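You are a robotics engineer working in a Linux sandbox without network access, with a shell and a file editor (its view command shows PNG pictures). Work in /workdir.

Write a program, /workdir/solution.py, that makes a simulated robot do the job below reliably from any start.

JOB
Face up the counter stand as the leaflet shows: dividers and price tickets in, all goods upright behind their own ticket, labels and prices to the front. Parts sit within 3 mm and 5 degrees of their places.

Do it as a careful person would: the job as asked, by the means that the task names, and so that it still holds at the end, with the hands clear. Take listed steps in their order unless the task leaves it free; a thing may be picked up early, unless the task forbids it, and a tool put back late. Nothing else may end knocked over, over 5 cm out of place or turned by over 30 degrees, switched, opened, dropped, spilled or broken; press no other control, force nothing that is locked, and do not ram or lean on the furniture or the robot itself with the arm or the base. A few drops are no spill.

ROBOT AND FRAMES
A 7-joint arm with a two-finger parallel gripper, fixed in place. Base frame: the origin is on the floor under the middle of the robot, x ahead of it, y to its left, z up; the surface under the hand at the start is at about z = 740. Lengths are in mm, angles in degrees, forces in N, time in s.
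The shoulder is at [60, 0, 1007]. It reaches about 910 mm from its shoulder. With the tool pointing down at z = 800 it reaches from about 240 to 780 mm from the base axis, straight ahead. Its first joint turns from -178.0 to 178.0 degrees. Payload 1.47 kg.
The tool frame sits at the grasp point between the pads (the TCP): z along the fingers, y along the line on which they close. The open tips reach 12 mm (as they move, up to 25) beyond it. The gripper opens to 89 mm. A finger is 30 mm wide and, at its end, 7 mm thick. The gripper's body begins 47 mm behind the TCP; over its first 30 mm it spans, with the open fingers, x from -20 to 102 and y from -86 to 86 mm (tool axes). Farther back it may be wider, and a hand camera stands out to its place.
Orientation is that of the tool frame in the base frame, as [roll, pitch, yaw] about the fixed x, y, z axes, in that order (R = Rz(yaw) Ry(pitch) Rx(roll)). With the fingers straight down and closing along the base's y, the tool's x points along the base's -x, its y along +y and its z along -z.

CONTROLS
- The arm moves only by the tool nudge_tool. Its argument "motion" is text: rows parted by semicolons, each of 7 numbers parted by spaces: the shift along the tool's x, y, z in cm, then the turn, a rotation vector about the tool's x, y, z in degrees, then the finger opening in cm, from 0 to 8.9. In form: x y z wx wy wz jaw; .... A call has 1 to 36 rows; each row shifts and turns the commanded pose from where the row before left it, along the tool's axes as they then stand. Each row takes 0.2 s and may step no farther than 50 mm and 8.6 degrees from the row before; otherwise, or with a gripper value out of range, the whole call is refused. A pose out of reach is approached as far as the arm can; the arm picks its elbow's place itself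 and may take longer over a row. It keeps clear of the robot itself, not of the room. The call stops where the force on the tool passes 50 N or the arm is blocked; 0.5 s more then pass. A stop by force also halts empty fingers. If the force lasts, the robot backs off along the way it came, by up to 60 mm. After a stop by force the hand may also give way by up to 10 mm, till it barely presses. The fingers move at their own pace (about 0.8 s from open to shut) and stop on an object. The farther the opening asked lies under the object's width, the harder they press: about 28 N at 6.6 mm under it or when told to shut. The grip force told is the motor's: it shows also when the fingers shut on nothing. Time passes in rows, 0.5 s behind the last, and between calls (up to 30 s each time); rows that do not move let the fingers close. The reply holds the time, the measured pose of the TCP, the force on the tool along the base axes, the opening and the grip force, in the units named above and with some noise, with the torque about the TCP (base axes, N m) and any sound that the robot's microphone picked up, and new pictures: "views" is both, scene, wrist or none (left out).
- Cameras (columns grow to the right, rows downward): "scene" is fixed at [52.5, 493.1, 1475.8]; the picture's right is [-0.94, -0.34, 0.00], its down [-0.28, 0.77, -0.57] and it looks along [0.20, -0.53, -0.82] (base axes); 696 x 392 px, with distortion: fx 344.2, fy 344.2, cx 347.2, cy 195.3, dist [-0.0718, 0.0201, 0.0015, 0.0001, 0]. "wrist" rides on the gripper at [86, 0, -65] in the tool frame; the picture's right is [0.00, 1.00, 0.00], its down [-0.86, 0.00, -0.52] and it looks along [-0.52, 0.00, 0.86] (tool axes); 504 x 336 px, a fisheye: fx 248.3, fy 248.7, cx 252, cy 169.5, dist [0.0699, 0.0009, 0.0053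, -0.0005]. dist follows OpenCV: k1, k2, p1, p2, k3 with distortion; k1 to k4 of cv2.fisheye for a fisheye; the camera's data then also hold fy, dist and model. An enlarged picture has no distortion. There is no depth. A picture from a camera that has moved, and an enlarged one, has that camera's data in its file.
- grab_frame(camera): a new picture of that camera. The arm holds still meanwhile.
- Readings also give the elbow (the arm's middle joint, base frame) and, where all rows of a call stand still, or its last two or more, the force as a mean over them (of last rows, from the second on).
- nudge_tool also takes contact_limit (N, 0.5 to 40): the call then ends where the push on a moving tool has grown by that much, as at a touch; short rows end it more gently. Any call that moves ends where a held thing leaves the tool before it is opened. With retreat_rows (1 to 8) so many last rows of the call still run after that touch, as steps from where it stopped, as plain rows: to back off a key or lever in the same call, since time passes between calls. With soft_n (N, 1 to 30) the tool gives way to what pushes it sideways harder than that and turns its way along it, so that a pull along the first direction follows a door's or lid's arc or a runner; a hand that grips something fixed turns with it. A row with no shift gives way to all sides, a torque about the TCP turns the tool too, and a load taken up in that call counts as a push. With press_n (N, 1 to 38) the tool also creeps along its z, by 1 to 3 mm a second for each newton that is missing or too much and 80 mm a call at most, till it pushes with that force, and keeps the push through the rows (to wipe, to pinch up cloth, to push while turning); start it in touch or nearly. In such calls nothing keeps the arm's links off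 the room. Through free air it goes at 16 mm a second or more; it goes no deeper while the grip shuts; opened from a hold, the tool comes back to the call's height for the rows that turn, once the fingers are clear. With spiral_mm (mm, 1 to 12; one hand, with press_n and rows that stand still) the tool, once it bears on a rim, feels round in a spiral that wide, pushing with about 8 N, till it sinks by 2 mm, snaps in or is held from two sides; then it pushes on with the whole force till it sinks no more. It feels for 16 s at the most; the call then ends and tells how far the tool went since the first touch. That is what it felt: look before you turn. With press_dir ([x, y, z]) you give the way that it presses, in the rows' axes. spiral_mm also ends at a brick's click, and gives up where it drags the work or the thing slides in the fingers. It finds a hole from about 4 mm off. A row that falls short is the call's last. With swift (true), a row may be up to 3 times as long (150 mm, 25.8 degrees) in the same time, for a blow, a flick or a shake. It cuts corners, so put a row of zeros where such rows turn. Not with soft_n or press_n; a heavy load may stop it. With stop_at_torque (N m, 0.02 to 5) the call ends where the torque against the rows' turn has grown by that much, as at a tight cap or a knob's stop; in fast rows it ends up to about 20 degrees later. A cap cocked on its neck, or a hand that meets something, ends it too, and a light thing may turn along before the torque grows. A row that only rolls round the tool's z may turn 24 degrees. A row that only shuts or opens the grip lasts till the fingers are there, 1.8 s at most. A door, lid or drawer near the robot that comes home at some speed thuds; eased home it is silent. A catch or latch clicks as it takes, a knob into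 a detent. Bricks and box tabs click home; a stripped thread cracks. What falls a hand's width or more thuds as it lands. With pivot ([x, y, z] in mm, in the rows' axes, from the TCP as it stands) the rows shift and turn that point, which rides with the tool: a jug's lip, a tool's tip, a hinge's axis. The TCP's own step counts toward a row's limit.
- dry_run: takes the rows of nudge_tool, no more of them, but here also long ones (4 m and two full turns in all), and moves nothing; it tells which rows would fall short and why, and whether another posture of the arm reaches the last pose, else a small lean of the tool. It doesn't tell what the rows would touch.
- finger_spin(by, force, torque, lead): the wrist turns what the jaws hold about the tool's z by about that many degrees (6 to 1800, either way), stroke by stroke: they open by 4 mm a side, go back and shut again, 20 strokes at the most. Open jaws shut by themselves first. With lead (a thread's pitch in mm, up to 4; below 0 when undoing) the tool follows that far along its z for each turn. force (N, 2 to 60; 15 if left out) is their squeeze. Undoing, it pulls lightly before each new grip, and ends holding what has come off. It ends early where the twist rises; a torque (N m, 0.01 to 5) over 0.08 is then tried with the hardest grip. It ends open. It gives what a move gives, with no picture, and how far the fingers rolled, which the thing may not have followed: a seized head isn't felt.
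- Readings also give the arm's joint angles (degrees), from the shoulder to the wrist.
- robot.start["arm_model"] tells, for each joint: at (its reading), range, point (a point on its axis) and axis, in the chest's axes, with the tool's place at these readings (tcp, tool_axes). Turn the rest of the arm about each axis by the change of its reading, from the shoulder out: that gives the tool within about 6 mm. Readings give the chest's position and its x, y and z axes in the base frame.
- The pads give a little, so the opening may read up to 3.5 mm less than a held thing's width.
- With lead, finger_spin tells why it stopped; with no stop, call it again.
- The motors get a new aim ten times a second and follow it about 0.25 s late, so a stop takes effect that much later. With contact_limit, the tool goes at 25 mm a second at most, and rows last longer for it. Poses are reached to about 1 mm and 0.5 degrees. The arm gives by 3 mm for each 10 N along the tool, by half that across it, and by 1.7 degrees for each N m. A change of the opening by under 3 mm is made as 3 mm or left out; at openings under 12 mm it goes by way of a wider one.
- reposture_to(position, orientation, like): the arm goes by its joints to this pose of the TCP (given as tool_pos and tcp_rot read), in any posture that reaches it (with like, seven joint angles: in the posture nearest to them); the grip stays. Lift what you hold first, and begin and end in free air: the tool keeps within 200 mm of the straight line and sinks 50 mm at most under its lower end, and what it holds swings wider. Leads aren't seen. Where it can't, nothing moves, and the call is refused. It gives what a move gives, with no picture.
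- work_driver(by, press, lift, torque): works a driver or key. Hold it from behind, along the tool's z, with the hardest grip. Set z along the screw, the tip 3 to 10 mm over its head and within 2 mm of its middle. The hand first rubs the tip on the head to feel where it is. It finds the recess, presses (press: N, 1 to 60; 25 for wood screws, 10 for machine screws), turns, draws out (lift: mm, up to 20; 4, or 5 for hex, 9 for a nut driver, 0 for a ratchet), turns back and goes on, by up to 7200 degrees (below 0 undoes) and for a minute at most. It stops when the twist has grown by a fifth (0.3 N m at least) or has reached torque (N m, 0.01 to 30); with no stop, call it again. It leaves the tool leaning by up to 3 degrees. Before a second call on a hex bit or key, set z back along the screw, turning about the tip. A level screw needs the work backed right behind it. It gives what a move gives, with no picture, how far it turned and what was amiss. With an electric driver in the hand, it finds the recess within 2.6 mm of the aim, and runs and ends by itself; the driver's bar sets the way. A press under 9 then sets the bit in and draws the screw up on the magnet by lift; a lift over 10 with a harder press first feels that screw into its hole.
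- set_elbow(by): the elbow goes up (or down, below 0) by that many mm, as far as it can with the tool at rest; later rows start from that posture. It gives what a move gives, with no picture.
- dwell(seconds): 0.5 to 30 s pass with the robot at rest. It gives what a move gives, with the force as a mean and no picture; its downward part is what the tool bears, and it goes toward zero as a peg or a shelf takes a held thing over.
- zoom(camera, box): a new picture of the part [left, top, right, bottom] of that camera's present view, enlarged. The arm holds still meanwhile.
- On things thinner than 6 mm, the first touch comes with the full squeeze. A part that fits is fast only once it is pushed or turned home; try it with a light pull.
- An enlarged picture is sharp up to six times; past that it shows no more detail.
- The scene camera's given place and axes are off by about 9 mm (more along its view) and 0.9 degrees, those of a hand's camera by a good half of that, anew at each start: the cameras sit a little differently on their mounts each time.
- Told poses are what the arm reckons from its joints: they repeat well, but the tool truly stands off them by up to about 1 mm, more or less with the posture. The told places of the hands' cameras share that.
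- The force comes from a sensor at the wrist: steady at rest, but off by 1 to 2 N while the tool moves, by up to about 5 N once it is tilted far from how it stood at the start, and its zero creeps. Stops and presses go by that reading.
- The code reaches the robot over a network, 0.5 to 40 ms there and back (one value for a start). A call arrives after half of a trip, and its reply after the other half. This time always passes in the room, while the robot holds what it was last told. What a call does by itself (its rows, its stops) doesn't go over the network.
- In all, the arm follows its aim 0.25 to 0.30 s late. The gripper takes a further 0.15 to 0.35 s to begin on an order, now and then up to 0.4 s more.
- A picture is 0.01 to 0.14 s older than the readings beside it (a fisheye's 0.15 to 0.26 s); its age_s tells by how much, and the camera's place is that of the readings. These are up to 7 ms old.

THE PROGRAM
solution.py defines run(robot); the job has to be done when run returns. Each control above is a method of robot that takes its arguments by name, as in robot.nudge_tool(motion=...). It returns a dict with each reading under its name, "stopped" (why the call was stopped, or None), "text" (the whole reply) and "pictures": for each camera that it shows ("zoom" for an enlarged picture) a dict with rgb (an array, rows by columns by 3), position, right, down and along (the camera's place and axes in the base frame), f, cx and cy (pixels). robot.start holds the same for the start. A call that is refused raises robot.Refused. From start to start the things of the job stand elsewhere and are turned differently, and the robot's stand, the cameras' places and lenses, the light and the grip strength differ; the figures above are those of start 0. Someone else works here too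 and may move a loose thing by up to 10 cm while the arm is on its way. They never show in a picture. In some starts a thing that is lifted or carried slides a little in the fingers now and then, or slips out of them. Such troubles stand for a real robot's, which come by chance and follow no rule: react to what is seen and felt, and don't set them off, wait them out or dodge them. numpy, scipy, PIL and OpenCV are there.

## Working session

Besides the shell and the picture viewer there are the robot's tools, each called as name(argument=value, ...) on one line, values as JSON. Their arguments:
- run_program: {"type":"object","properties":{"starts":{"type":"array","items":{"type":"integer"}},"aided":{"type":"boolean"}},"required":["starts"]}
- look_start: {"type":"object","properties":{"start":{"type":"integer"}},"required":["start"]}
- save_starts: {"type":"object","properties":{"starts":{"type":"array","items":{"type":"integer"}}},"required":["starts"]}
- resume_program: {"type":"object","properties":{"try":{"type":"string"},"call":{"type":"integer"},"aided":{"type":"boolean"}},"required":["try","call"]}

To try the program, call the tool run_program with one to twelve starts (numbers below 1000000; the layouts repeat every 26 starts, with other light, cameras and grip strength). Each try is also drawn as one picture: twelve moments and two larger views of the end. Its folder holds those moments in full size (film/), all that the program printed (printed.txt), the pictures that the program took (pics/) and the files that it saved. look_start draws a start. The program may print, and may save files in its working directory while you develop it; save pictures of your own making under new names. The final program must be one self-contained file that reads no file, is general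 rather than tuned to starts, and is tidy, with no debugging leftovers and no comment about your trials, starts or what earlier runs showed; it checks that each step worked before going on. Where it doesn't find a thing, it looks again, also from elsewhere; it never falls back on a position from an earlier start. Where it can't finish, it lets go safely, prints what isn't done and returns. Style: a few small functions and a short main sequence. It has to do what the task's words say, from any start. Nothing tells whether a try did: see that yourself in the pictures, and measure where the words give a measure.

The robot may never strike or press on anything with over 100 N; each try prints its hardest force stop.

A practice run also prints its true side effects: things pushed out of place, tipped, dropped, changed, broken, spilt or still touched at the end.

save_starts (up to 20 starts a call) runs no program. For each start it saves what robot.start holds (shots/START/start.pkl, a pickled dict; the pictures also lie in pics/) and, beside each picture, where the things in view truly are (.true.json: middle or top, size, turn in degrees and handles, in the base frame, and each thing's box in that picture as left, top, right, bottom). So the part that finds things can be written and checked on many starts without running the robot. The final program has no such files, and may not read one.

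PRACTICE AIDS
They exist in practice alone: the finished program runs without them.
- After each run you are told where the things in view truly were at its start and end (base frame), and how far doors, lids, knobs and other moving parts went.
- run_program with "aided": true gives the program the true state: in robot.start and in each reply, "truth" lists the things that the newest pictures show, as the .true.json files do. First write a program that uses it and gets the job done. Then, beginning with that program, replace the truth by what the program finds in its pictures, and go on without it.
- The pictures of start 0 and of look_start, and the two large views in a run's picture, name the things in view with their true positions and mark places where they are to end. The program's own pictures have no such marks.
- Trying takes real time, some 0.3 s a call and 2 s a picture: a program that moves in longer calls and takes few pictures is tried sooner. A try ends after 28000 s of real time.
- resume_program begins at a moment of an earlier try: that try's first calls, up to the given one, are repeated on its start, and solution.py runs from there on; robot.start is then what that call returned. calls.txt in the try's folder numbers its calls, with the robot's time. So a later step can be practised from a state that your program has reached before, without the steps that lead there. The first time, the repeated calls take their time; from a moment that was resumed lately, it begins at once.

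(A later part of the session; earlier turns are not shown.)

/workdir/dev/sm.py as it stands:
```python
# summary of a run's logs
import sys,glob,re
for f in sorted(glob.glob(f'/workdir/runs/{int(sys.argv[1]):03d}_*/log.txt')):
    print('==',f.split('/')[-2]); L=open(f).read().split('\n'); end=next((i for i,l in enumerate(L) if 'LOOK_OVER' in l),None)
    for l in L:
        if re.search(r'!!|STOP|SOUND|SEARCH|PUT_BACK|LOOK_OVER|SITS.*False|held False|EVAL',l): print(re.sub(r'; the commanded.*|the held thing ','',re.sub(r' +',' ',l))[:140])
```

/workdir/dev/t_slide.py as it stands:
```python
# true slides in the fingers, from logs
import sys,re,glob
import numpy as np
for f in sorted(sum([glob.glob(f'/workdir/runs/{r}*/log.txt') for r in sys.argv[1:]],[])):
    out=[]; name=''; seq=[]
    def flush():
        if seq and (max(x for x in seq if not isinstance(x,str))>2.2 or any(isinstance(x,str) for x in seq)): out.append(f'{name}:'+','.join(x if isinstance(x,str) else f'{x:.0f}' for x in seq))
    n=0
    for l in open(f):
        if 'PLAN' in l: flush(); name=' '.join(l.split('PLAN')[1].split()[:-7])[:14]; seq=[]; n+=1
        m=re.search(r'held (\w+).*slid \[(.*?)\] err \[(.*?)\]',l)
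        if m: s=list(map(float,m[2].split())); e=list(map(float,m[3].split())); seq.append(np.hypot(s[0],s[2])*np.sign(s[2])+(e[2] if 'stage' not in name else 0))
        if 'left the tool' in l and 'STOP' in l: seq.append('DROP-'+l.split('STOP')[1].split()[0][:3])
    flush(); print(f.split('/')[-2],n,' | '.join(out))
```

run_program(starts=[52,53,55,60,61,62], aided=true)

```text
start 52: the program ran to its end; ended at 1227 s after 820 calls; force stops 0; side effects: none; picture: runs/032_start52/film.png
truly, at the start (base frame, mm): counter stand middle [510.0, 126.0, 802.0], turned -88.0 degrees; lane divider middle [291.0, 218.0, 787.0], turned 4.0 degrees; lane divider middle [327.0, 221.0, 787.0], turned 4.0 degrees; lane divider middle [363.0, 224.0, 787.0], turned 4.0 degrees; soy sauce price ticket middle [372.0, 32.0, 764.0], turned -86.0 degrees; small soy sauce bottle middle [370.0, 450.0, 767.0], turned 0.0 degrees; small soy sauce bottle middle [470.0, -175.0, 819.0], turned 80.0 degrees; vinegar price ticket middle [306.0, 101.0, 764.0], turned -86.0 degrees; small vinegar bottle middle [470.0, 455.0, 819.0], turned -165.0 degrees; small vinegar bottle middle [370.0, -170.0, 767.0], turned 180.0 degrees; sugar price ticket middle [312.0, 27.0, 764.0], turned -86.0 degrees; small sugar jar middle [470.0, 371.0, 795.0], turned -30.0 degrees; small sugar jar middle [470.0, -91.0, 795.0], turned 130.0 degrees; salt price ticket middle [366.0, 106.0, 764.0], turned -86.0 degrees; small salt jar middle [470.0, 539.0, 795.0], turned 40.0 degrees; small salt jar middle [496.0, -262.0, 795.0], turned -86.0 degrees
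truly, at the end (base frame, mm): counter stand middle [510.0, 126.0, 802.0], turned -88.0 degrees; lane divider middle [518.0, 58.0, 794.0], turned -88.0 degrees; lane divider middle [516.0, 126.0, 794.0], turned -88.0 degrees; lane divider middle [514.0, 193.0, 794.0], turned -88.0 degrees; soy sauce price ticket middle [434.0, 225.0, 765.0], turned -88.0 degrees; small soy sauce bottle middle [479.0, 228.0, 827.0], turned -90.0 degrees; small soy sauce bottle middle [549.0, 228.0, 872.0], turned -88.0 degrees; vinegar price ticket middle [436.0, 157.0, 765.0], turned -88.0 degrees; small vinegar bottle middle [551.0, 162.0, 872.0], turned -87.0 degrees; small vinegar bottle middle [481.0, 159.0, 827.0], turned -87.0 degrees; sugar price ticket middle [439.0, 89.0, 765.0], turned -88.0 degrees; small sugar jar middle [480.0, 90.0, 803.0], turned -86.0 degrees; small sugar jar middle [554.0, 93.0, 848.0], turned -88.0 degrees; salt price ticket middle [441.0, 22.0, 765.0], turned -88.0 degrees; small salt jar middle [485.0, 23.0, 803.0], turned -87.0 degrees; small salt jar middle [554.0, 25.0, 848.0], turned -87.0 degrees
vinegar ticket: the arm refused a move: it found no way there; nothing moved
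sugar ticket: the sugar ticket slipped out
salt ticket: the salt ticket met something on its way in
front sugar jar: the sugar jar slipped out
The stand is faced up.
EVAL worst 2.4 mm 2.3 deg; front sugar jar 2.4/2

start 53: the program ran to its end; ended at 1970 s after 1442 calls; force stops 0; side effects: none; picture: runs/032_start53/film.png
truly, at the start (base frame, mm): counter stand middle [340.0, 484.0, 802.0], turned -53.0 degrees; lane divider middle [123.0, 368.0, 787.0], turned 47.0 degrees; lane divider middle [148.0, 394.0, 787.0], turned 47.0 degrees; lane divider middle [173.0, 420.0, 787.0], turned 47.0 degrees; soy sauce price ticket middle [308.0, 284.0, 764.0], turned -43.0 degrees; small soy sauce bottle middle [14.0, 580.0, 767.0], turned 45.0 degrees; small soy sauce bottle middle [527.0, 209.0, 819.0], turned 125.0 degrees; vinegar price ticket middle [213.0, 291.0, 764.0], turned -43.0 degrees; small vinegar bottle middle [81.0, 654.0, 819.0], turned -120.0 degrees; small vinegar bottle middle [453.0, 141.0, 767.0], turned -135.0 degrees; sugar price ticket middle [267.0, 240.0, 764.0], turned -43.0 degrees; small sugar jar middle [126.0, 590.0, 795.0], turned 91.0 degrees; small sugar jar middle [467.0, 268.0, 795.0], turned 175.0 degrees; salt price ticket middle [254.0, 335.0, 764.0], turned -43.0 degrees; small salt jar middle [22.0, 713.0, 795.0], turned 85.0 degrees; small salt jar middle [586.0, 149.0, 795.0], turned -100.0 degrees
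truly, at the end (base frame, mm): counter stand middle [340.0, 484.0, 802.0], turned -53.0 degrees; lane divider middle [385.0, 432.0, 794.0], turned -54.0 degrees; lane divider middle [344.0, 487.0, 794.0], turned -54.0 degrees; lane divider middle [304.0, 542.0, 794.0], turned -54.0 degrees; soy sauce price ticket middle [220.0, 522.0, 765.0], turned -54.0 degrees; small soy sauce bottle middle [257.0, 549.0, 827.0], turned -52.0 degrees; small soy sauce bottle middle [314.0, 590.0, 872.0], turned -54.0 degrees; vinegar price ticket middle [261.0, 467.0, 765.0], turned -54.0 degrees; small vinegar bottle middle [353.0, 536.0, 872.0], turned -54.0 degrees; small vinegar bottle middle [298.0, 494.0, 827.0], turned -53.0 degrees; sugar price ticket middle [301.0, 413.0, 765.0], turned -54.0 degrees; small sugar jar middle [338.0, 440.0, 803.0], turned -51.0 degrees; small sugar jar middle [394.0, 480.0, 848.0], turned -54.0 degrees; salt price ticket middle [342.0, 358.0, 765.0], turned -54.0 degrees; small salt jar middle [377.0, 385.0, 803.0], turned -53.0 degrees; small salt jar middle [434.0, 426.0, 848.0], turned -53.0 degrees
back sugar jar: a move was stopped: the held thing left the tool; the commanded pose is now the measured one
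back sugar jar: the sugar jar slipped out
back soy sauce bottle: the stand is not where it was
back soy sauce bottle: the stand is not where it was
back soy sauce bottle: the stand is not where it was
back soy sauce bottle: the stand is not where it was
back soy sauce bottle: the stand is not where it was
back soy sauce bottle: the stand is not where it was
back soy sauce bottle: the stand is not where it was
back soy sauce bottle: the stand is not where it was
back soy sauce bottle: the stand is not where it was
back soy sauce bottle: the stand is not where it was
back soy sauce bottle: the stand is not where it was
back soy sauce bottle: the stand is not where it was
back soy sauce bottle: the stand is not where it was
back soy sauce bottle: the stand is not where it was
front soy sauce bottle: the soy sauce bottle is not where it was
The stand is faced up.
EVAL worst 1.8 mm 2.5 deg;

start 55: the program ran to its end; ended at 1063 s after 704 calls; force stops 0; side effects: none; picture: runs/032_start55/film.png
truly, at the start (base frame, mm): counter stand middle [317.0, 503.0, 802.0], turned -40.0 degrees; lane divider middle [94.0, 413.0, 787.0], turned 42.0 degrees; lane divider middle [121.0, 437.0, 787.0], turned 42.0 degrees; lane divider middle [148.0, 461.0, 787.0], turned 42.0 degrees; soy sauce price ticket middle [272.0, 314.0, 764.0], turned -48.0 degrees; small soy sauce bottle middle [-21.0, 615.0, 767.0], turned 45.0 degrees; small soy sauce bottle middle [491.0, 244.0, 819.0], turned 125.0 degrees; vinegar price ticket middle [178.0, 329.0, 764.0], turned -48.0 degrees; small vinegar bottle middle [46.0, 689.0, 819.0], turned -120.0 degrees; small vinegar bottle middle [417.0, 177.0, 767.0], turned -135.0 degrees; sugar price ticket middle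 [227.0, 274.0, 764.0], turned -48.0 degrees; small sugar jar middle [105.0, 630.0, 795.0], turned 15.0 degrees; small sugar jar middle [432.0, 303.0, 795.0], turned 175.0 degrees; salt price ticket middle [222.0, 369.0, 764.0], turned -48.0 degrees; small salt jar middle [-13.0, 749.0, 795.0], turned 85.0 degrees; small salt jar middle [551.0, 185.0, 795.0], turned -100.0 degrees
truly, at the end (base frame, mm): counter stand middle [317.0, 503.0, 802.0], turned -40.0 degrees; lane divider middle [373.0, 463.0, 794.0], turned -40.0 degrees; lane divider middle [322.0, 508.0, 794.0], turned -40.0 degrees; lane divider middle [269.0, 551.0, 794.0], turned -40.0 degrees; soy sauce price ticket middle [192.0, 513.0, 765.0], turned -40.0 degrees; small soy sauce bottle middle [220.0, 548.0, 827.0], turned -41.0 degrees; small soy sauce bottle middle [266.0, 600.0, 872.0], turned -40.0 degrees; vinegar price ticket middle [244.0, 469.0, 765.0], turned -40.0 degrees; small vinegar bottle middle [318.0, 557.0, 872.0], turned -39.0 degrees; small vinegar bottle middle [273.0, 503.0, 827.0], turned -39.0 degrees; sugar price ticket middle [296.0, 426.0, 765.0], turned -40.0 degrees; small sugar jar middle [325.0, 459.0, 803.0], turned -41.0 degrees; small sugar jar middle [370.0, 513.0, 848.0], turned -40.0 degrees; salt price ticket middle [348.0, 381.0, 765.0], turned -40.0 degrees; small salt jar middle [377.0, 416.0, 803.0], turned -41.0 degrees; small salt jar middle [422.0, 469.0, 848.0], turned -39.0 degrees
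The stand is faced up.
EVAL worst 1.6 mm 1.1 deg;

start 60: the program ran to its end; ended at 1120 s after 851 calls; force stops 0; side effects: none; picture: runs/032_start60/film.png
truly, at the start (base frame, mm): counter stand middle [516.0, 193.0, 802.0], turned -85.0 degrees; lane divider middle [299.0, 267.0, 787.0], turned -2.0 degrees; lane divider middle [335.0, 265.0, 787.0], turned -2.0 degrees; lane divider middle [371.0, 264.0, 787.0], turned -2.0 degrees; soy sauce price ticket middle [359.0, 73.0, 764.0], turned -92.0 degrees; small soy sauce bottle middle [370.0, 500.0, 767.0], turned 0.0 degrees; small soy sauce bottle middle [473.0, -143.0, 819.0], turned 68.0 degrees; vinegar price ticket middle [301.0, 148.0, 764.0], turned -92.0 degrees; small vinegar bottle middle [470.0, 505.0, 819.0], turned -165.0 degrees; small vinegar bottle middle [370.0, -120.0, 767.0], turned -180.0 degrees; sugar price ticket middle [299.0, 74.0, 764.0], turned -92.0 degrees; small sugar jar middle [470.0, 421.0, 795.0], turned -30.0 degrees; small sugar jar middle [470.0, -41.0, 795.0], turned 130.0 degrees; salt price ticket middle [361.0, 147.0, 764.0], turned -92.0 degrees; small salt jar middle [470.0, 589.0, 795.0], turned 40.0 degrees; small salt jar middle [461.0, -282.0, 791.0], turned -147.0 degrees
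truly, at the end (base frame, mm): counter stand middle [516.0, 193.0, 802.0], turned -85.0 degrees; lane divider middle [528.0, 125.0, 794.0], turned -85.0 degrees; lane divider middle [522.0, 193.0, 794.0], turned -84.0 degrees; lane divider middle [515.0, 262.0, 794.0], turned -85.0 degrees; soy sauce price ticket middle [433.0, 287.0, 765.0], turned -85.0 degrees; small soy sauce bottle middle [478.0, 292.0, 827.0], turned -85.0 degrees; small soy sauce bottle middle [548.0, 298.0, 872.0], turned -84.0 degrees; vinegar price ticket middle [440.0, 220.0, 765.0], turned -85.0 degrees; small vinegar bottle middle [555.0, 231.0, 872.0], turned -84.0 degrees; small vinegar bottle middle [485.0, 225.0, 827.0], turned -85.0 degrees; sugar price ticket middle [299.0, 74.0, 764.0], turned -92.0 degrees; small sugar jar middle [491.0, 157.0, 803.0], turned -85.0 degrees; small sugar jar middle [561.0, 163.0, 848.0], turned -85.0 degrees; salt price ticket middle [453.0, 84.0, 765.0], turned -85.0 degrees; small salt jar middle [497.0, 89.0, 803.0], turned -84.0 degrees; small salt jar middle [567.0, 95.0, 848.0], turned -84.0 degrees
o way there; nothing moved
sugar ticket: the arm refused a move: it found no way there; nothing moved
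sugar ticket: the arm refused a move: it found no way there; nothing moved
sugar ticket: the arm refused a move: it found no way there; nothing moved
sugar ticket: the arm refused a move: it found no way there; nothing moved
sugar ticket: the arm refused a move: it found no way there; nothing moved
sugar ticket: the arm refused a move: it found no way there; nothing moved
sugar ticket: the arm refused a move: it found no way there; nothing moved
sugar ticket: the arm refused a move: it found no way there; nothing moved
sugar ticket: the arm refused a move: it found no way there; nothing moved
sugar ticket: the arm refused a move: it found no way there; nothing moved
sugar ticket: the arm refused a move: it found no way there; nothing moved
sugar ticket: the arm refused a move: it found no way there; nothing moved
sugar ticket: the arm refused a move: it found no way there; nothing moved
sugar ticket: the arm refused a move: it found no way there; nothing moved
sugar ticket: the arm refused a move: it found no way there; nothing moved
sugar ticket: the arm refused a move: it found no way there; nothing moved
sugar ticket: the arm refused a move: it found no way there; nothing moved
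sugar ticket: the arm refused a move: it found no way there; nothing moved
sugar ticket: the arm refused a move: it found no way there; nothing moved
sugar ticket: the arm refused a move: it found no way there; nothing moved
sugar ticket: the arm refused a move: it found no way there; nothing moved
sugar ticket: the arm refused a move: it found no way there; nothing moved
sugar ticket: the arm refused a move: it found no way there; nothing moved
sugar ticket: the arm refused a move: it found no way there; nothing moved
sugar ticket: the arm refused a move: it found no way there; nothing moved
sugar ticket: the arm refused a move: it found no way there; nothing moved
sugar ticket: the arm refused a move: it found no way there; nothing moved
sugar ticket: the arm refused a move: it found no way there; nothing moved
sugar ticket: the arm refused a move: it found no way there; nothing moved
sugar ticket: the arm refused a move: it found no way there; nothing moved
sugar ticket: the arm refused a move: it found no way there; nothing moved
sugar ticket: the arm refused a move: it found no way there; nothing moved
Not done: sugar ticket
EVAL worst 166.2 mm 7.4 deg; sugar ticket 166.2/7

start 61: the program ran to its end; ended at 3892 s after 2667 calls; force stops 0; side effects: fu soy1 was dropped, not set down; fu salt1 was dropped, not set down; picture: runs/032_start61/film.png
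truly, at the start (base frame, mm): counter stand middle [484.0, 528.0, 802.0], turned -37.0 degrees; lane divider middle [267.0, 437.0, 787.0], turned 48.0 degrees; lane divider middle [291.0, 464.0, 787.0], turned 48.0 degrees; lane divider middle [315.0, 491.0, 787.0], turned 48.0 degrees; soy sauce price ticket middle [454.0, 357.0, 764.0], turned -42.0 degrees; small soy sauce bottle middle [156.0, 651.0, 767.0], turned 45.0 degrees; small soy sauce bottle middle [668.0, 279.0, 819.0], turned 125.0 degrees; vinegar price ticket middle [358.0, 362.0, 764.0], turned -42.0 degrees; small vinegar bottle middle [223.0, 725.0, 819.0], turned -120.0 degrees; small vinegar bottle middle [594.0, 212.0, 767.0], turned -135.0 degrees; sugar price ticket middle [413.0, 313.0, 764.0], turned -42.0 degrees; small sugar jar middle [282.0, 665.0, 795.0], turned 15.0 degrees; small sugar jar middle [609.0, 339.0, 795.0], turned 175.0 degrees; salt price ticket middle [399.0, 407.0, 764.0], turned -42.0 degrees; small salt jar middle [163.0, 784.0, 795.0], turned 85.0 degrees; small salt jar middle [728.0, 220.0, 795.0], turned -100.0 degrees
truly, at the end (base frame, mm): counter stand middle [484.0, 528.0, 802.0], turned -37.0 degrees; lane divider middle [268.0, 437.0, 787.0], turned 49.0 degrees; lane divider middle [533.0, 481.0, 801.0], turned -37.0 degrees; lane divider middle [487.0, 532.0, 794.0], turned -37.0 degrees; soy sauce price ticket middle [356.0, 529.0, 765.0], turned -37.0 degrees; small soy sauce bottle middle [386.0, 567.0, 827.0], turned -37.0 degrees; small soy sauce bottle middle [611.0, 377.0, 773.0], turned 155.0 degrees; vinegar price ticket middle [414.0, 492.0, 765.0], turned -37.0 degrees; small vinegar bottle middle [482.0, 581.0, 872.0], turned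 -37.0 degrees; small vinegar bottle middle [440.0, 524.0, 827.0], turned -36.0 degrees; sugar price ticket middle [466.0, 448.0, 765.0], turned -37.0 degrees; small sugar jar middle [493.0, 485.0, 803.0], turned -36.0 degrees; small sugar jar middle [536.0, 541.0, 848.0], turned -38.0 degrees; salt price ticket middle [520.0, 408.0, 765.0], turned -37.0 degrees; small salt jar middle [548.0, 444.0, 803.0], turned -37.0 degrees; small salt jar middle [700.0, 248.0, 769.0], turned -46.0 degrees
ce
divider 3: no grip takes the divider to its place
divider 3: no grip takes the divider to its place
divider 3: no grip takes the divider to its place
divider 3: no grip takes the divider to its place
divider 3: no grip takes the divider to its place
divider 3: no grip takes the divider to its place
divider 3: no grip takes the divider to its place
divider 3: no grip takes the divider to its place
divider 3: no grip takes the divider to its place
divider 3: no grip takes the divider to its place
back salt jar: no grip takes the salt jar to its place
back salt jar: no grip takes the salt jar to its place
back salt jar: no grip takes the salt jar to its place
back salt jar: no grip takes the salt jar to its place
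back salt jar: no grip takes the salt jar to its place
back salt jar: no grip takes the salt jar to its place
back salt jar: no grip takes the salt jar to its place
back salt jar: no grip takes the salt jar to its place
back salt jar: no grip takes the salt jar to its place
back salt jar: no grip takes the salt jar to its place
back salt jar: no grip takes the salt jar to its place
back salt jar: no grip takes the salt jar to its place
back salt jar: no grip takes the salt jar to its place
back salt jar: no grip takes the salt jar to its place
back soy sauce bottle: no grip takes the soy sauce bottle to its place
back soy sauce bottle: no grip takes the soy sauce bottle to its place
back soy sauce bottle: no grip takes the soy sauce bottle to its place
back soy sauce bottle: no grip takes the soy sauce bottle to its place
back soy sauce bottle: no grip takes the soy sauce bottle to its place
back soy sauce bottle: no grip takes the soy sauce bottle to its place
back soy sauce bottle: no grip takes the soy sauce bottle to its place
back soy sauce bottle: no grip takes the soy sauce bottle to its place
back soy sauce bottle: no grip takes the soy sauce bottle to its place
back soy sauce bottle: no grip takes the soy sauce bottle to its place
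back soy sauce bottle: no grip takes the soy sauce bottle to its place
back soy sauce bottle: no grip takes the soy sauce bottle to its place
back soy sauce bottle: no grip takes the soy sauce bottle to its place
back soy sauce bottle: no grip takes the soy sauce bottle to its place
Not done: divider 1, divider 3, back salt jar, back soy sauce bottle
EVAL worst 82.5 mm 11.0 deg; divider 1 68.0/0, divider 3 15.4/6, soy sauce ticket 2.6/11, vinegar ticket 3.0/11, back salt jar 82.5/0, back soy sauce bottle 82.2/0

start 62: the program ran to its end; ended at 1205 s after 785 calls; force stops 0; side effects: none; picture: runs/032_start62/film.png
truly, at the start (base frame, mm): counter stand middle [397.0, 456.0, 802.0], turned -50.0 degrees; lane divider middle [197.0, 360.0, 787.0], turned 45.0 degrees; lane divider middle [223.0, 385.0, 787.0], turned 45.0 degrees; lane divider middle [248.0, 411.0, 787.0], turned 45.0 degrees; soy sauce price ticket middle [380.0, 271.0, 764.0], turned -45.0 degrees; small soy sauce bottle middle [85.0, 580.0, 767.0], turned 45.0 degrees; small soy sauce bottle middle [598.0, 209.0, 819.0], turned 125.0 degrees; vinegar price ticket middle [285.0, 281.0, 764.0], turned -45.0 degrees; small vinegar bottle middle [152.0, 654.0, 819.0], turned -120.0 degrees; small vinegar bottle middle [523.0, 141.0, 767.0], turned -135.0 degrees; sugar price ticket middle [337.0, 228.0, 764.0], turned -45.0 degrees; small sugar jar middle [211.0, 595.0, 795.0], turned 15.0 degrees; small sugar jar middle [538.0, 268.0, 795.0], turned 175.0 degrees; salt price ticket middle [327.0, 323.0, 764.0], turned -45.0 degrees; small salt jar middle [93.0, 713.0, 795.0], turned 85.0 degrees; small salt jar middle [657.0, 149.0, 795.0], turned -100.0 degrees
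truly, at the end (base frame, mm): counter stand middle [397.0, 456.0, 802.0], turned -50.0 degrees; lane divider middle [445.0, 407.0, 794.0], turned -50.0 degrees; lane divider middle [401.0, 460.0, 794.0], turned -50.0 degrees; lane divider middle [358.0, 513.0, 794.0], turned -50.0 degrees; soy sauce price ticket middle [275.0, 488.0, 765.0], turned -50.0 degrees; small soy sauce bottle middle [308.0, 517.0, 827.0], turned -52.0 degrees; small soy sauce bottle middle [362.0, 562.0, 872.0], turned -50.0 degrees; vinegar price ticket middle [318.0, 436.0, 765.0], turned -50.0 degrees; small vinegar bottle middle [407.0, 508.0, 872.0], turned -49.0 degrees; small vinegar bottle middle [353.0, 463.0, 827.0], turned -49.0 degrees; sugar price ticket middle [362.0, 383.0, 765.0], turned -51.0 degrees; small sugar jar middle [395.0, 413.0, 803.0], turned -49.0 degrees; small sugar jar middle [452.0, 457.0, 848.0], turned -52.0 degrees; salt price ticket middle [406.0, 331.0, 765.0], turned -51.0 degrees; small salt jar middle [438.0, 360.0, 803.0], turned -47.0 degrees; small salt jar middle [493.0, 405.0, 848.0], turned -49.0 degrees
soy sauce ticket: the soy sauce ticket met something on its way in
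back sugar jar: a move was stopped: the held thing left the tool; the commanded pose is now the measured one
back sugar jar: the sugar jar is not where it was
The stand is faced up.
EVAL worst 2.2 mm 3.3 deg; front sugar jar 2.2/1
```

```bash
cd /workdir/dev; python sm.py 32 | awk '{k=$0; sub(/^ *[0-9]+ #[0-9]+ p[0-9]+ /,"",k); if(k!=p1 && k!=p2) print; p2=p1; p1=k}' | cut -c1-135 | head -120
```

```text
== 032_start52
 298 #199 p45 !! inspect the arm refused a move: it found no way there; nothing moved 
 370 #251 p56 STOP nudge_tool stopped in row 8: left the tool
 371 #252 p56 !! take the sugar ticket slipped out 0.81
 468 #318 p70 !! leave the salt ticket met something on its way in 
 549 #372 p82 SITS back sugar jar False [-0.2 2.1 -0. 0. 0. -0.8]
 826 #555 p121 SITS front sugar jar False [1.8 1.2 0. 0. 0. 0.5]
 874 #585 p128 SITS front sugar jar False [ 3.8 0.2 0.1 0. -0. -0.3]
 898 #598 p130 STOP nudge_tool stopped in row 5: left the tool
 899 #599 p130 !! take the sugar jar slipped out 1.00
 1227 #817 p171 LOOK_OVER []
 1227 #817 p171 EVAL worst 2.4 mm 2.3 deg; front sugar jar 2.4/2
== 032_start53
 526 #351 p75 STOP reposture_to left the tool
 526 #351 p75 !! leave a move was stopped: left the tool
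 731 #491 p104 !! measure_stand the stand is not where it was 0.37
 731 #491 p104 !! leave the stand is not where it was 0.37
 784 #538 p112 !! search_stand the stand is not where it was 0.52 0.37 0.50 0.16 0.49 0.35 0.38 0.06 0.28 0.19 0.31 0.24 0.30 0.27 0.21
 840 #585 p120 !! search_stand the stand is not where it was 0.49 0.33 0.36 0.13 0.47 0.35 0.23 0.18 0.30 0.13 0.40 0.29 0.18 0.14 0.21
 895 #632 p128 !! search_stand the stand is not where it was 0.54 0.32 0.49 0.24 0.51 0.36 0.29 0.59 0.28 0.24 0.32 0.18 0.31 0.18 0.28
 949 #679 p136 !! search_stand the stand is not where it was 0.50 0.31 0.53 0.38 0.52 0.15 0.36 0.65 0.28 0.26 0.61 0.28 0.27 0.27 0.31
 1004 #726 p144 !! search_stand the stand is not where it was 0.49 0.35 0.44 0.15 0.53 0.33 0.52 0.22 0.31 0.32 0.16 0.29 0.29 0.18 0.2
 1062 #773 p152 !! search_stand the stand is not where it was 0.50 0.35 0.50 0.15 0.46 0.38 0.36 0.25 0.60 0.13 0.29 0.19 0.33 0.22 0.2
 1119 #820 p160 !! search_stand the stand is not where it was 0.48 0.40 0.42 0.24 0.53 0.37 0.34 0.29 0.44 0.51 0.30 0.23 0.32 0.53 0.2
 1176 #867 p168 !! search_stand the stand is not where it was 0.53 0.33 0.44 0.18 0.45 0.37 0.14 0.25 0.57 0.14 0.30 0.25 0.39 0.21 0.3
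 1232 #914 p176 !! search_stand the stand is not where it was 0.47 0.37 0.45 0.18 0.47 0.37 0.26 0.29 0.38 0.48 0.28 0.48 0.15 0.36 0.3
 1288 #961 p184 !! search_stand the stand is not where it was 0.53 0.36 0.41 0.14 0.49 0.33 0.36 0.41 0.26 0.26 0.00 0.21 0.33 0.16 0.1
 1343 #1008 p192 !! search_stand the stand is not where it was 0.51 0.36 0.43 0.12 0.50 0.37 0.38 0.13 0.31 0.08 0.29 0.30 0.20 0.14 0.
 1398 #1055 p200 !! search_stand the stand is not where it was 0.51 0.29 0.42 0.35 0.49 0.13 0.47 0.09 0.27 0.23 0.55 0.26 0.00 0.24 0.
 1452 #1102 p208 !! search_stand the stand is not where it was 0.16 0.17 0.19 0.20 0.38 0.33 0.40 0.38 0.41 0.28 0.28 0.22 0.00 0.30 0.
 1469 #1111 p209 PUT_BACK None
 1707 #1267 p241 !! inspect the soy sauce bottle is not where it was 0.33
 1738 #1287 p245 SEARCHED soy sauce bottle [(array([ 15., 582., 766.]), np.False_), (array([550., 175., 768.]), np.False_)]
 1853 #1363 p261 LOOK_OVER ['back soy sauce bottle']
 1970 #1442 p279 LOOK_OVER []
 1970 #1442 p279 EVAL worst 1.8 mm 2.5 deg; 
== 032_start55
 1063 #704 p150 LOOK_OVER []
 1063 #704 p150 EVAL worst 1.6 mm 1.1 deg; 
== 032_start60
 369 #243 p54 !! inspect the arm refused a move: it found no way there; nothing moved 
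 786 #520 p112 SITS front salt jar False [-1.4 -0.4 -0. 0. 0. 4.2]
 1065 #697 p149 LOOK_OVER ['sugar ticket']
 1076 #702 p149 !! inspect the arm refused a move: it found no way there; nothing moved 
 1092 #711 p151 LOOK_OVER ['sugar ticket']
 1120 #725 p153 LOOK_OVER ['sugar ticket']
 1120 #725 p153 EVAL worst 166.2 mm 7.4 deg; sugar ticket 166.2/7
== 032_start61
 131 #75 p19 !! leave the divider met something on its way in 
 174 #102 p23 PUT_BACK None
 194 #117 p26 !! take the divider is not seen under the hand 0.42
 214 #132 p29 !! take the divider is not seen under the hand 0.31
 234 #147 p32 !! take the divider is not seen under the hand 0.35
 254 #162 p35 !! take the divider is not seen under the hand 0.36
 274 #177 p38 !! take the divider is not seen under the hand 0.38
 305 #201 p43 !! take the divider is not seen under the hand 0.43
 334 #225 p48 !! take the divider is not seen under the hand 0.45
 354 #240 p51 !! take the divider is not seen under the hand 0.30
 374 #255 p54 !! take the divider is not seen under the hand 0.36
 394 #270 p57 !! take the divider is not seen under the hand 0.39
 434 #300 p63 !! take the divider is not seen under the hand 0.31
 454 #315 p66 !! take the divider is not seen under the hand 0.38
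 464 #324 p68 !! take the divider is not seen under the hand 0.43
 474 #333 p70 !! take the divider is not seen under the hand 0.11
 484 #342 p72 !! take the divider is not seen under the hand 0.26
 523 #369 p78 PUT_BACK None
 523 #369 p78 !! take the divider slid too far in the fingers 
 631 #449 p96 !! inspect the divider is not where it was 0.18
 708 #504 p109 !! inspect the divider is not where it was 0.00
 750 #535 p115 !! search no divider was found 0.00
 888 #634 p135 STOP nudge_tool stopped in row 6: left the tool
 890 #635 p135 !! take the sugar ticket slipped out 0.91
 1073 #765 p163 !! leave a pose is out of reach 
 1083 #770 p164 PUT_BACK None
 1128 #801 p170 PUT_BACK None
 1161 #824 p175 PUT_BACK None
 1186 #843 p179 STOP reposture_to left the tool
 1186 #843 p179 SOUND heard: thud
 1186 #843 p179 !! leave a move was stopped: left the tool
 1340 #943 p199 !! leave a pose is out of reach 
 1350 #948 p200 PUT_BACK None
 1390 #975 p206 PUT_BACK None
 1416 #992 p211 PUT_BACK None
 1520 #1062 p227 !! inspect the salt jar is not where it was 0.02
 1551 #1082 p231 SEARCHED salt jar [(array([162., 785., 793.]), np.True_), (array([699., 248., 769.]), np.False_)]
 1727 #1200 p254 SITS front vinegar bottle False [ -0.2 0.5 0.1 -0. 0. -57.1]
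 1785 #1235 p261 SITS front vinegar bottle False [-0.6 0.4 0.1 -0. -0. 58.2]
 1850 #1279 p270 SITS front vinegar bottle False [ 2.5 -0.6 0.2 -0. -0. 0.7]
 1898 #1310 p277 SITS front vinegar bottle False [ 0.3 -0.3 0.1 -0. 0. -54.8]
 1958 #1344 p284 SITS front vinegar bottle False [-0.2 0.8 0.1 -0. -0. 57.2]
 2023 #1387 p293 SITS front vinegar bottle False [ 2.4 -0.4 0.2 -0. -0. 0.4]
 2071 #1418 p300 SITS front vinegar bottle False [ 0.2 -0.1 0.1 0. -0. -55.4]
 2129 #1452 p307 SITS front vinegar bottle False [-0.7 1.1 0.1 -0. -0. 57.5]
 2181 #1486 p314 SITS front vinegar bottle False [ 1.4 -0.4 0.1 -0. 0. -54.4]
 2239 #1520 p321 SITS front vinegar bottle False [-1.2 1.7 0.1 -0. -0. 57.9]
 2293 #1554 p328 SITS front vinegar bottle False [ 2.1 -0.3 0.1 0. -0. -55.7]
 2346 #1588 p335 SITS front vinegar bottle False [-0.4 -0.2 0.1 -0. -0. 64.4]
 2446 #1653 p348 SITS front soy sauce bottle False [ -1. 0.2 0.1 0. -0. -50.3]
 2503 #1689 p355 SITS front soy sauce bottle False [-0.2 0.9 0.1 -0. -0. 51.9]
 2559 #1724 p362 SITS front soy sauce bottle False [ -0.8 0.8 0. 0. -0. -50. ]
 2618 #1760 p369 SITS front soy sauce bottle False [ 0.3 0.3 0.1 -0. -0. 51.5]
 2675 #1796 p376 SITS front soy sauce bottle False [ 0.3 0.9 0.1 0. -0. -49.4]
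 2735 #1832 p383 SITS front soy sauce bottle False [ 0.3 1. 0.1 -0. -0. 52.5]
 2792 #1867 p390 SITS front soy sauce bottle False [ -0.8 -0.2 0.1 0. -0. -50.7]
 2818 #1883 p393 STOP reposture_to left the tool
 2818 #1883 p393 SOUND heard: thud
 2818 #1883 p393 !! leave a move was stopped: left the tool
 2860 #1910 p398 SEARCHED soy sauce bottle [(array([154., 653., 767.]), np.False_), (array([393., 460., 772.]), np.False_)]
 2926 #1953 p405 SOUND heard: thud
 2937 #1963 p407 !! inspect the soy sauce bottle is not where it was 0.21
 2987 #1997 p413 !! inspect the soy sauce bottle is not where it was 0.47
 3011 #2016 p416 SEARCHED soy sauce bottle [(array([154., 653., 767.]), np.False_), (array([606., 393., 765.]), np.False_)]
 3159 #2112 p433 SITS front vinegar bottle False [ 4.9 0.9 0. -0. -0. 0.7]
 3159 #2112 p433 LOOK_OVER ['divider 1', 'divider 3', 'back salt jar', 'back soy sauce bottle', 'front vinegar bottle']
 3166 #2117 p434 !! plan no grip takes the divider to its place 
 3215 #2176 p462 !! plan no grip takes the salt jar to its place 
 3268 #2220 p478 !! plan no grip takes the soy sauce bottle to its place 
 3301 #2245 p482 !! inspect the soy sauce bottle is not where it was 0.15
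 3339 #2271 p487 SEARCHED soy sauce bottle [(array([385., 567., 827.]), np.True_), (array([617., 383., 768.]), np.False_)]
 3348 #2277 p488 !! plan no grip takes the soy sauce bottle to its place 
```

```bash
cd /workdir/runs; f(){ grep -B$3 -A$4 -m1 "$2" $1/log.txt | sed 's/  */ /g' | cut -c1-170; echo; }; f 032_start53 "left the tool" 7 6; f 032_start62 "left the tool" 7 10; f 032_start52 "sugar jar slipped" 7 3;  f 032_start52 "met something" 7 6; f 032_start62 "met something" 7 6; grep -c PLAN 032*/log.txt; python ../dev/t_slide.py 032
```

```text
 504 #337 p72 measure sugar jar True 0.74 err [ 0.1 0.5 -0.6] yaw -175.0 tilt 0.0/0
 504 #337 p72 measure sugar jar True 0.82 faced err [ 0.1 0.5 -0.6] yaw -0.2 tilt 0.0/0
 504 #337 p72 PLAN back sugar jar direct lean 0 side 90 tipz 72
 515 #343 p73 measure sugar jar True 0.78 0.82 faced err [ 0. 0.4 -0.3] yaw -0.6 tilt 0.0/0
 519 #345 p73 lower 0.0 off [-0. -0.5 -0. ] [0. 0.1 0.1] F [ 0.1 -0.4 -0.1] 
 522 #347 p74 held 0.73 gap 50.8 slid [-0.2 -0.1 0.1 -0.1 0.2 0. ] err [ 0.5 0.8 -0.3] yaw -0.7 tilt 0.1/0
 525 #350 p75 held 0.74 gap 50.8 slid [-0.2 0. 0. -0.2 0.1 0. ] err [-0.2 0.7 -0.2] yaw -0.7 tilt 0.3/0
 526 #351 p75 STOP reposture_to the held thing left the tool; the commanded pose is now the measured one
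 526 #351 p75 !! leave a move was stopped: the held thing left the tool; the commanded pose is now the measured one 
 536 #359 p76 measure sugar jar True 0.90 err [-0.9 -0.9 0.4] yaw -3.6 tilt 0.0/0
 536 #359 p76 measure sugar jar True 0.92 faced err [-0.6 -0.6 0.1] yaw -0.5 tilt 0.0/0
 536 #359 p76 PLAN back sugar jar direct lean 0 side 90 tipz 72
 548 #366 p77 measure sugar jar True 0.79 0.85 faced err [ 0. -0.2 -0.6] yaw -0.9 tilt 0.0/0
 553 #368 p77 lower 0.0 off [-0.1 0.4 0.4] [ 0. -0. 0.1] F [ 0.1 -0.3 0. ] 

 538 #356 p75 measure sugar jar True 0.80 err [-0.1 -0.1 -0.9] yaw -175.0 tilt 0.0/0
 538 #356 p75 measure sugar jar True 0.88 faced err [-0.3 -0.1 -0.9] yaw 0.2 tilt 0.0/0
 538 #356 p75 PLAN back sugar jar direct lean 0 side 105 tipz 72
 550 #362 p76 measure sugar jar True 0.80 0.77 faced err [-0.5 -0.2 -0.5] yaw 0.2 tilt 0.0/0
 554 #364 p76 lower 0.0 off [ 0.1 0.5 -0.1] [ 0.3 0.2 -0. ] F [ 0.5 -0.5 0.3] 
 557 #366 p77 held 0.86 gap 50.4 slid [ 0.2 -0.5 0.2 -0.2 -0.2 0.1] err [-0.6 -0. -0.4] yaw 0.1 tilt 0.1/0
 560 #369 p78 held 0.82 gap 50.4 slid [ 0.2 -0.4 0.1 -0.3 -0.2 0.2] err [-0.5 0.1 -0.5] yaw 0.0 tilt 0.1/0
 562 #370 p78 STOP reposture_to the held thing left the tool; the commanded pose is now the measured one
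 562 #370 p78 SOUND heard: thud
 562 #370 p78 !! leave a move was stopped: the held thing left the tool; the commanded pose is now the measured one 
 599 #390 p82 measure sugar jar True 0.95 err [-0.7 0. -0.5] yaw 164.0 tilt 0.0/0
 599 #390 p82 measure sugar jar True 0.93 faced err [-0.4 0.1 -0.7] yaw 0.7 tilt 0.0/0
 599 #390 p82 SEARCHED sugar jar [(array([212., 595., 794.]), np.True_), (array([517., 268., 794.]), np.True_)]
 601 #392 p83 measure sugar jar True 0.87 err [-0.5 0.2 -0.7] yaw 0.7 tilt 0.0/0
 601 #392 p83 measure sugar jar True 0.86 faced err [-0.3 0.2 -0.8] yaw 0.7 tilt 0.0/0
 601 #392 p83 PLAN back sugar jar direct lean 0 side 90 tipz 72
 612 #399 p84 measure sugar jar True 0.78 0.73 faced err [-0.6 0.2 -0.7] yaw 0.8 tilt 0.0/0
 617 #401 p84 lower 0.0 off [-0.1 0.1 -0.2] [-0.1 -0. 0.1] F [ 0.3 -0.5 0.4] 

 874 #585 p128 measure sugar jar True 0.91 faced err [-0.3 -0.2 0.2] yaw 0.6 tilt 0.1/0
 874 #585 p128 SITS front sugar jar False [ 3.8 0.2 0.1 0. -0. -0.3]
 874 #585 p128 PLAN front sugar jar direct lean 0 side 105 tipz 79
 887 #592 p129 measure sugar jar True 0.92 0.82 faced err [-0.3 0.1 -0. ] yaw 1.8 tilt 0.1/0
 892 #594 p129 lower 0.0 off [ 0. -0. -0.3] [-0. 0. -0.3] F [-0.5 0.4 0.2] 
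 894 #596 p130 held 1.00 gap 50.7 slid [ 0.1 0.1 0.5 0. -0. -0. ] err [-0.1 0.3 -0.1] yaw 2.1 tilt 0.1/0
 898 #598 p130 STOP nudge_tool stopped in row 5: the held thing left the tool; the commanded pose is now the measured one
 899 #599 p130 !! take the sugar jar slipped out 1.00
 906 #605 p131 stand 0.88 err [0.3 0.2 0.7] yaw -0.1 tilt 0.1/0
 906 #606 p132 measure sugar jar True 0.91 err [-0.4 0.3 -0.1] yaw -1.2 tilt 0.1/0
 906 #606 p132 measure sugar jar True 0.89 faced err [-0.5 0.4 -0. ] yaw 0.2 tilt 0.1/0

 452 #309 p68 held 0.73 gap 2.9 slid [-0.4 0.3 -0.2 -0.4 0.6 0.3] err [-0.3 -0.2 -0.2] yaw 0.1 tilt 0.4/0
 458 #314 p69 held 0.60 gap 2.9 slid [-0.5 0.4 0.1 -0.2 0.7 0.3] err [-0.2 -0.5 0.2] yaw -0.0 tilt 0.4/1
 458 #314 p69 stand 0.84 err [-0.6 0.6 0.7] yaw 0.0 tilt 0.0/0
 466 #316 p69 lower 0.0 off [ 0.3 0.1 -0.5] [-0.1 -0.1 0. ] F [-0.6 0.5 -0.1] 
 466 #317 p70 held 0.74 gap 2.9 slid [-0.6 -0. 0.2 -0.4 0.1 0.3] err [-0.2 -0. -0.1] yaw -0.0 tilt 0.8/0
 466 #317 p70 stand 0.94 err [-0.7 0.5 0.7] yaw 0.0 tilt 0.0/0
 468 #318 p70 lower 7.7 off [-0.3 0. -7.7] [0.1 0.3 0.1] F [-0.6 0.1 -0.1] stopped in row 5: the force on the tool changed by as much a
 468 #318 p70 !! leave the salt ticket met something on its way in 
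 473 #322 p71 held 0.60 gap 2.9 slid [-0.8 -0. 0.3 -0.2 0.6 0.4] err [ 0.3 -0.1 0. ] yaw -0.1 tilt 0.5/0
 473 #322 p71 stand 0.95 err [-0.6 0.5 0.7] yaw -0.1 tilt 0.0/0
 480 #324 p71 lower 0.0 off [ 0.2 1.1 -0.5] [ 0.4 -0.1 0. ] F [-0.2 0.4 -0.2] 
 480 #325 p72 held 0.65 gap 2.9 slid [-0.7 -0.2 -0.2 0.2 0.5 0.3] err [ 0.3 -0.3 0.5] yaw 0.0 tilt 0.8/1
 480 #325 p72 stand 0.98 err [-0.5 0.2 0.7] yaw 0.1 tilt 0.0/0
 484 #327 p72 lower 0.3 off [ 0.3 0.2 -0.3] [0. 0. 0.1] F [-0.6 0. -0.3] stopped in row 7: the force on the tool changed by as much a

 282 #181 p41 held 0.93 gap 2.7 slid [-0. -0.5 0.2 -0.1 0.1 -0.3] err [-0.8 0.1 -0.7] yaw 0.6 tilt 0.4/0
 287 #186 p42 held 0.61 gap 2.7 slid [-0.1 -0.5 -0.3 0.1 -0.1 -0.4] err [-0.4 0.9 0.3] yaw 0.2 tilt 0.2/0
 287 #186 p42 stand 0.79 err [-0.1 0.2 -0. ] yaw -0.1 tilt 0.1/0
 295 #188 p42 lower 0.0 off [ 0.7 -0.4 -0.2] [-0.3 0.1 -0.3] F [0.1 0. 0.3] 
 295 #189 p43 held 0.80 gap 2.7 slid [-0.2 -0.8 -0.4 0.2 0.6 -0.4] err [-0.7 0.8 0.1] yaw 0.2 tilt 0.8/0
 295 #189 p43 stand 0.86 err [-0.7 0.9 -0. ] yaw -0.1 tilt 0.1/0
 297 #190 p43 lower 9.9 off [-0.6 -0.1 -9.9] [0. 0.1 0.2] F [ 0.6 -0.5 0.6] stopped in row 5: the force on the tool changed by as much a
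 297 #190 p43 !! leave the soy sauce ticket met something on its way in 
 302 #194 p44 held 0.77 gap 2.7 slid [-0.2 -0.6 -0.6 0.3 0.3 -0.3] err [-1.1 0.3 -0.1] yaw 0.6 tilt 0.2/1
 302 #194 p44 stand 0.80 err [-0.1 0.5 -0. ] yaw -0.1 tilt 0.1/0
 310 #196 p44 lower 0.0 off [-0.4 0. -0.6] [ 0. -0.2 -0.2] F [ 0.1 -0.1 0.6] 
 310 #197 p45 held 0.73 gap 2.7 slid [-0.5 -0.5 -0.1 0.3 0.8 -0.3] err [-0.9 0. -0.1] yaw 0.1 tilt 0.3/1
 310 #197 p45 stand 0.88 err [-0.7 0.5 -0. ] yaw -0.2 tilt 0.1/0
 314 #199 p45 lower 0.0 off [ 0. -0.7 -0.7] [-0.1 0.2 -0.2] F [ 1.6 -1.3 2.7] 

032_start52/log.txt:21
032_start53/log.txt:20
032_start55/log.txt:17
032_start60/log.txt:17
032_start61/log.txt:70
032_start62/log.txt:18
032_start52 21 divider 1:0,0,-0,6 | divider 3:0,-0,4,3 | sugar ticket:0,DROP-nud | sugar ticket:2,2,2,2 | front sugar ja:0,DROP-nud | front soy sauc:-2,-0,2,2
032_start53 20 divider 1:1,-0,3,4 | back sugar jar:-0,-0,DROP-rep | back soy sauce:-1,-1,-1,27 | front sugar ja:-0,0,1,2
032_start55 17 
032_start60 17 
032_start61 70 soy sauce tick:0,0,3,4 | sugar ticket:1,DROP-nud | back salt jar:-0,-1,DROP-rep | front vinegar :-0,0,6,7 | front vinegar :0,-0,-0,5 | front vinegar :1,3,3,3 | front soy sauc:-1,-0,DROP-rep | front soy sauc:-0,-1,4,4
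032_start62 18 vinegar ticket:-1,-1,3,4 | sugar ticket:-0,-0,-0,2 | back sugar jar:-0,-0,DROP-rep | front soy sauc:0,-0,5,6
```

```bash
cd /workdir/runs; sed -n 236,246p 032_start60/calls.txt | cut -c1-250; grep -B6 -A1 -m1 "refused" 032_start60/log.txt | sed 's/  */ /g' | cut -c1-170; cat ../dev/xr.py; ls ../shots
```

```text
236 358.6 s zoom
237 358.8 s zoom
238 359.9 s reposture_to
239 362.1 s reposture_to
240 364.2 s reposture_to
241 366.4 s reposture_to
242 367.6 s reposture_to
243 368.6 s reposture_to
244 374.4 s reposture_to
245 376.2 s reposture_to
246 377.0 s reposture_to
 346 #227 p52 stand 0.77 err [-0.6 1.1 0.1] yaw 0.5 tilt 0.1/0
 350 #229 p52 lower 0.0 off [-0.5 -0.2 -0.2] [ 0. -0.4 0.3] F [ 0.2 0.1 -0.3] 
 359 #236 p53 stand 0.85 err [-0.7 0.2 0.1] yaw 0.4 tilt 0.1/0
 359 #237 p54 measure vinegar ticket True 0.74 err [ 0.4 -0.7 -0.6] yaw 0.3 tilt 0.4/0
 359 #237 p54 measure vinegar ticket True 0.77 faced err [ 0. -0.7 -0.6] yaw 0.3 tilt 0.8/0
 359 #237 p54 SITS vinegar ticket True [-0.8 -0.1 -0.6 -0.4 0.8 -0.1]
 369 #243 p54 !! inspect the arm refused a move: it found no way there; nothing moved 
 369 #243 p54 !! inspect the arm refused a move: it found no way there; nothing moved 
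# restores the state of a logged moment (development only)
KN={k.name:k for k in [STAND,DIVIDER]+TICKETS+GOODS}
def restore(robot,path,i,start):
    L=pickle.load(open(path,'rb')); s=L[i]['calls'][-1]
    if 'pictures' not in robot.start or 'wrist' not in robot.start['pictures']: robot.start['pictures']=robot.r.grab_frame(camera='wrist')['pictures']
    c=Counter(robot); c.arm.mount=L[0]['mount']; c.in_hand=s['in_hand']
    c.arm.kinematics=Kinematics(pickle.load(open(f'/workdir/shots/{start}/start.pkl','rb')))
    for name,pose,faced,held,pl,_ in s['things']:
        t=Thing(KN[name],pose); t.faced,t.held,t.place=faced,held,PLACES[pl] if pl is not None else None; c.things.append(t)
    c.stand=c.things[0]
    return c
def run(robot):
    robot=Rec(robot); _R[0]=robot
    c=restore(robot,'/workdir/runs/024_start30/log.pkl',157,30); arm=c.arm; th=c.held; arm.jaw=0
    place=PLACES[12]
    goal=c.hover(c.stand.pose@place.pose@th.kind.way_in[0]@inverse(c.in_hand),0,120)
    j,u=arm.kinematics.solve(goal); print('now',arm.joints,arm.pose[:3,3]); route=c.route(j[0]); print(route)
    for r in route:
        for legs in (1,2,3,4,6):
            s=arm.joints
            try:
                for posture in np.linspace(s,r,legs+1)[1:]:
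                    g=arm.kinematics.forward(posture[None])[0][0]
                    arm.reading=robot.reposture_to(position=g[:3,3].tolist(),like=posture.tolist(),orientation=Rotation.from_matrix(g[:3,:3]).as_euler('xyz',degrees=True).tolist())
                    print('ok',legs,posture,arm.joints,g[:3,3])
                break
            except robot.Refused as e: print('refused',legs,posture,g[:3,3],e)
    robot.save()
0
1
10
11
12
13
14
15
16
17
18
19
2
20
21
22
23
24
25
27
3
30
31
4
5
6
7
8
9
```

View /workdir/runs/032_start61/film.png

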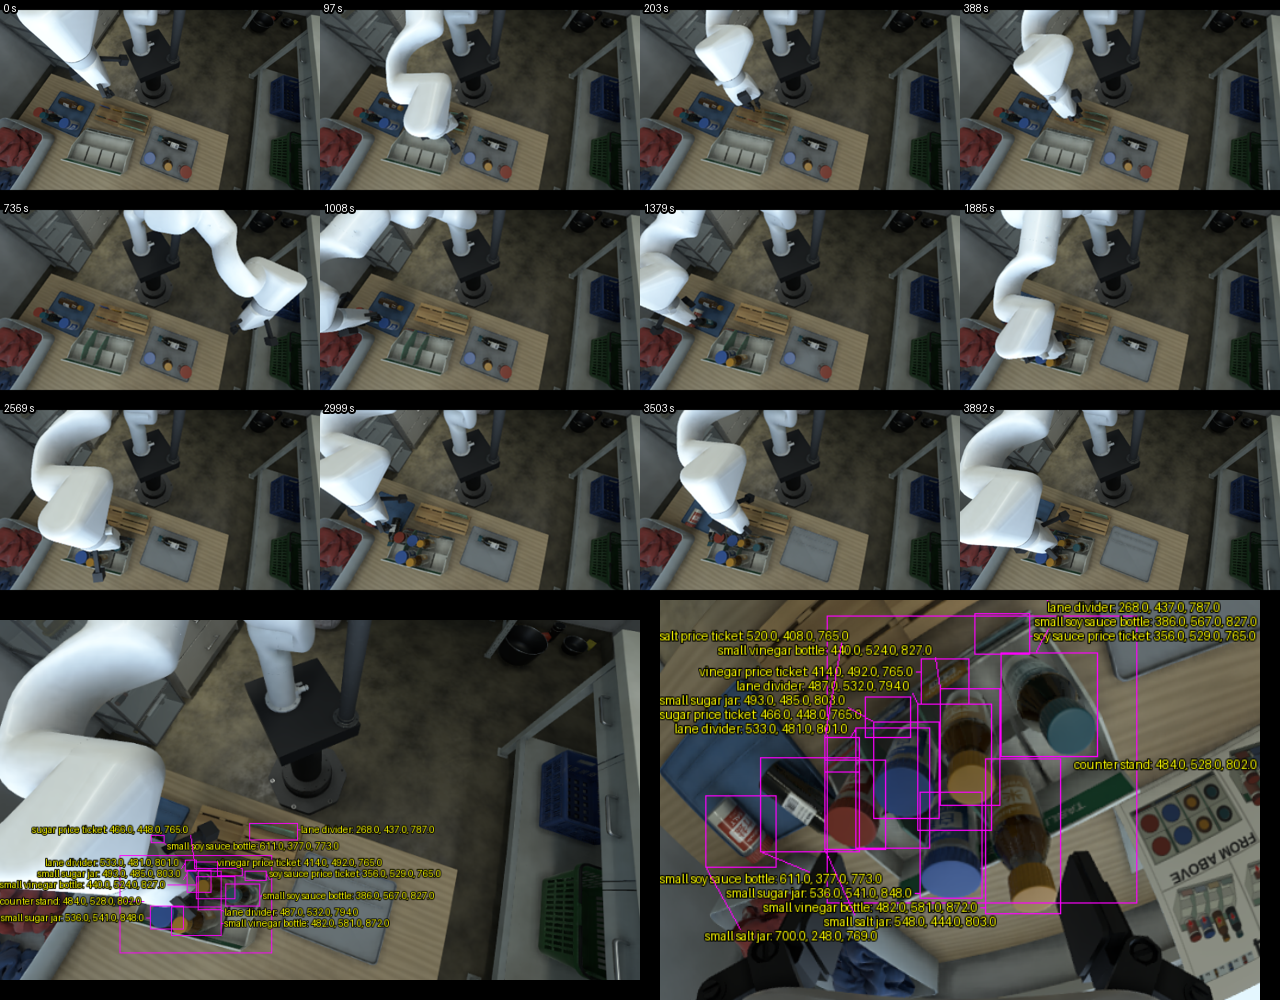

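save_starts(starts=[52,53,60,61,62])

```text
shots/52: start.pkl, pics/000_scene.true.json, pics/000_wrist.true.json
shots/53: start.pkl, pics/000_scene.true.json, pics/000_wrist.true.json
shots/60: start.pkl, pics/000_scene.true.json, pics/000_wrist.true.json
shots/61: start.pkl, pics/000_scene.true.json, pics/000_wrist.true.json
shots/62: start.pkl, pics/000_scene.true.json, pics/000_wrist.true.json
```

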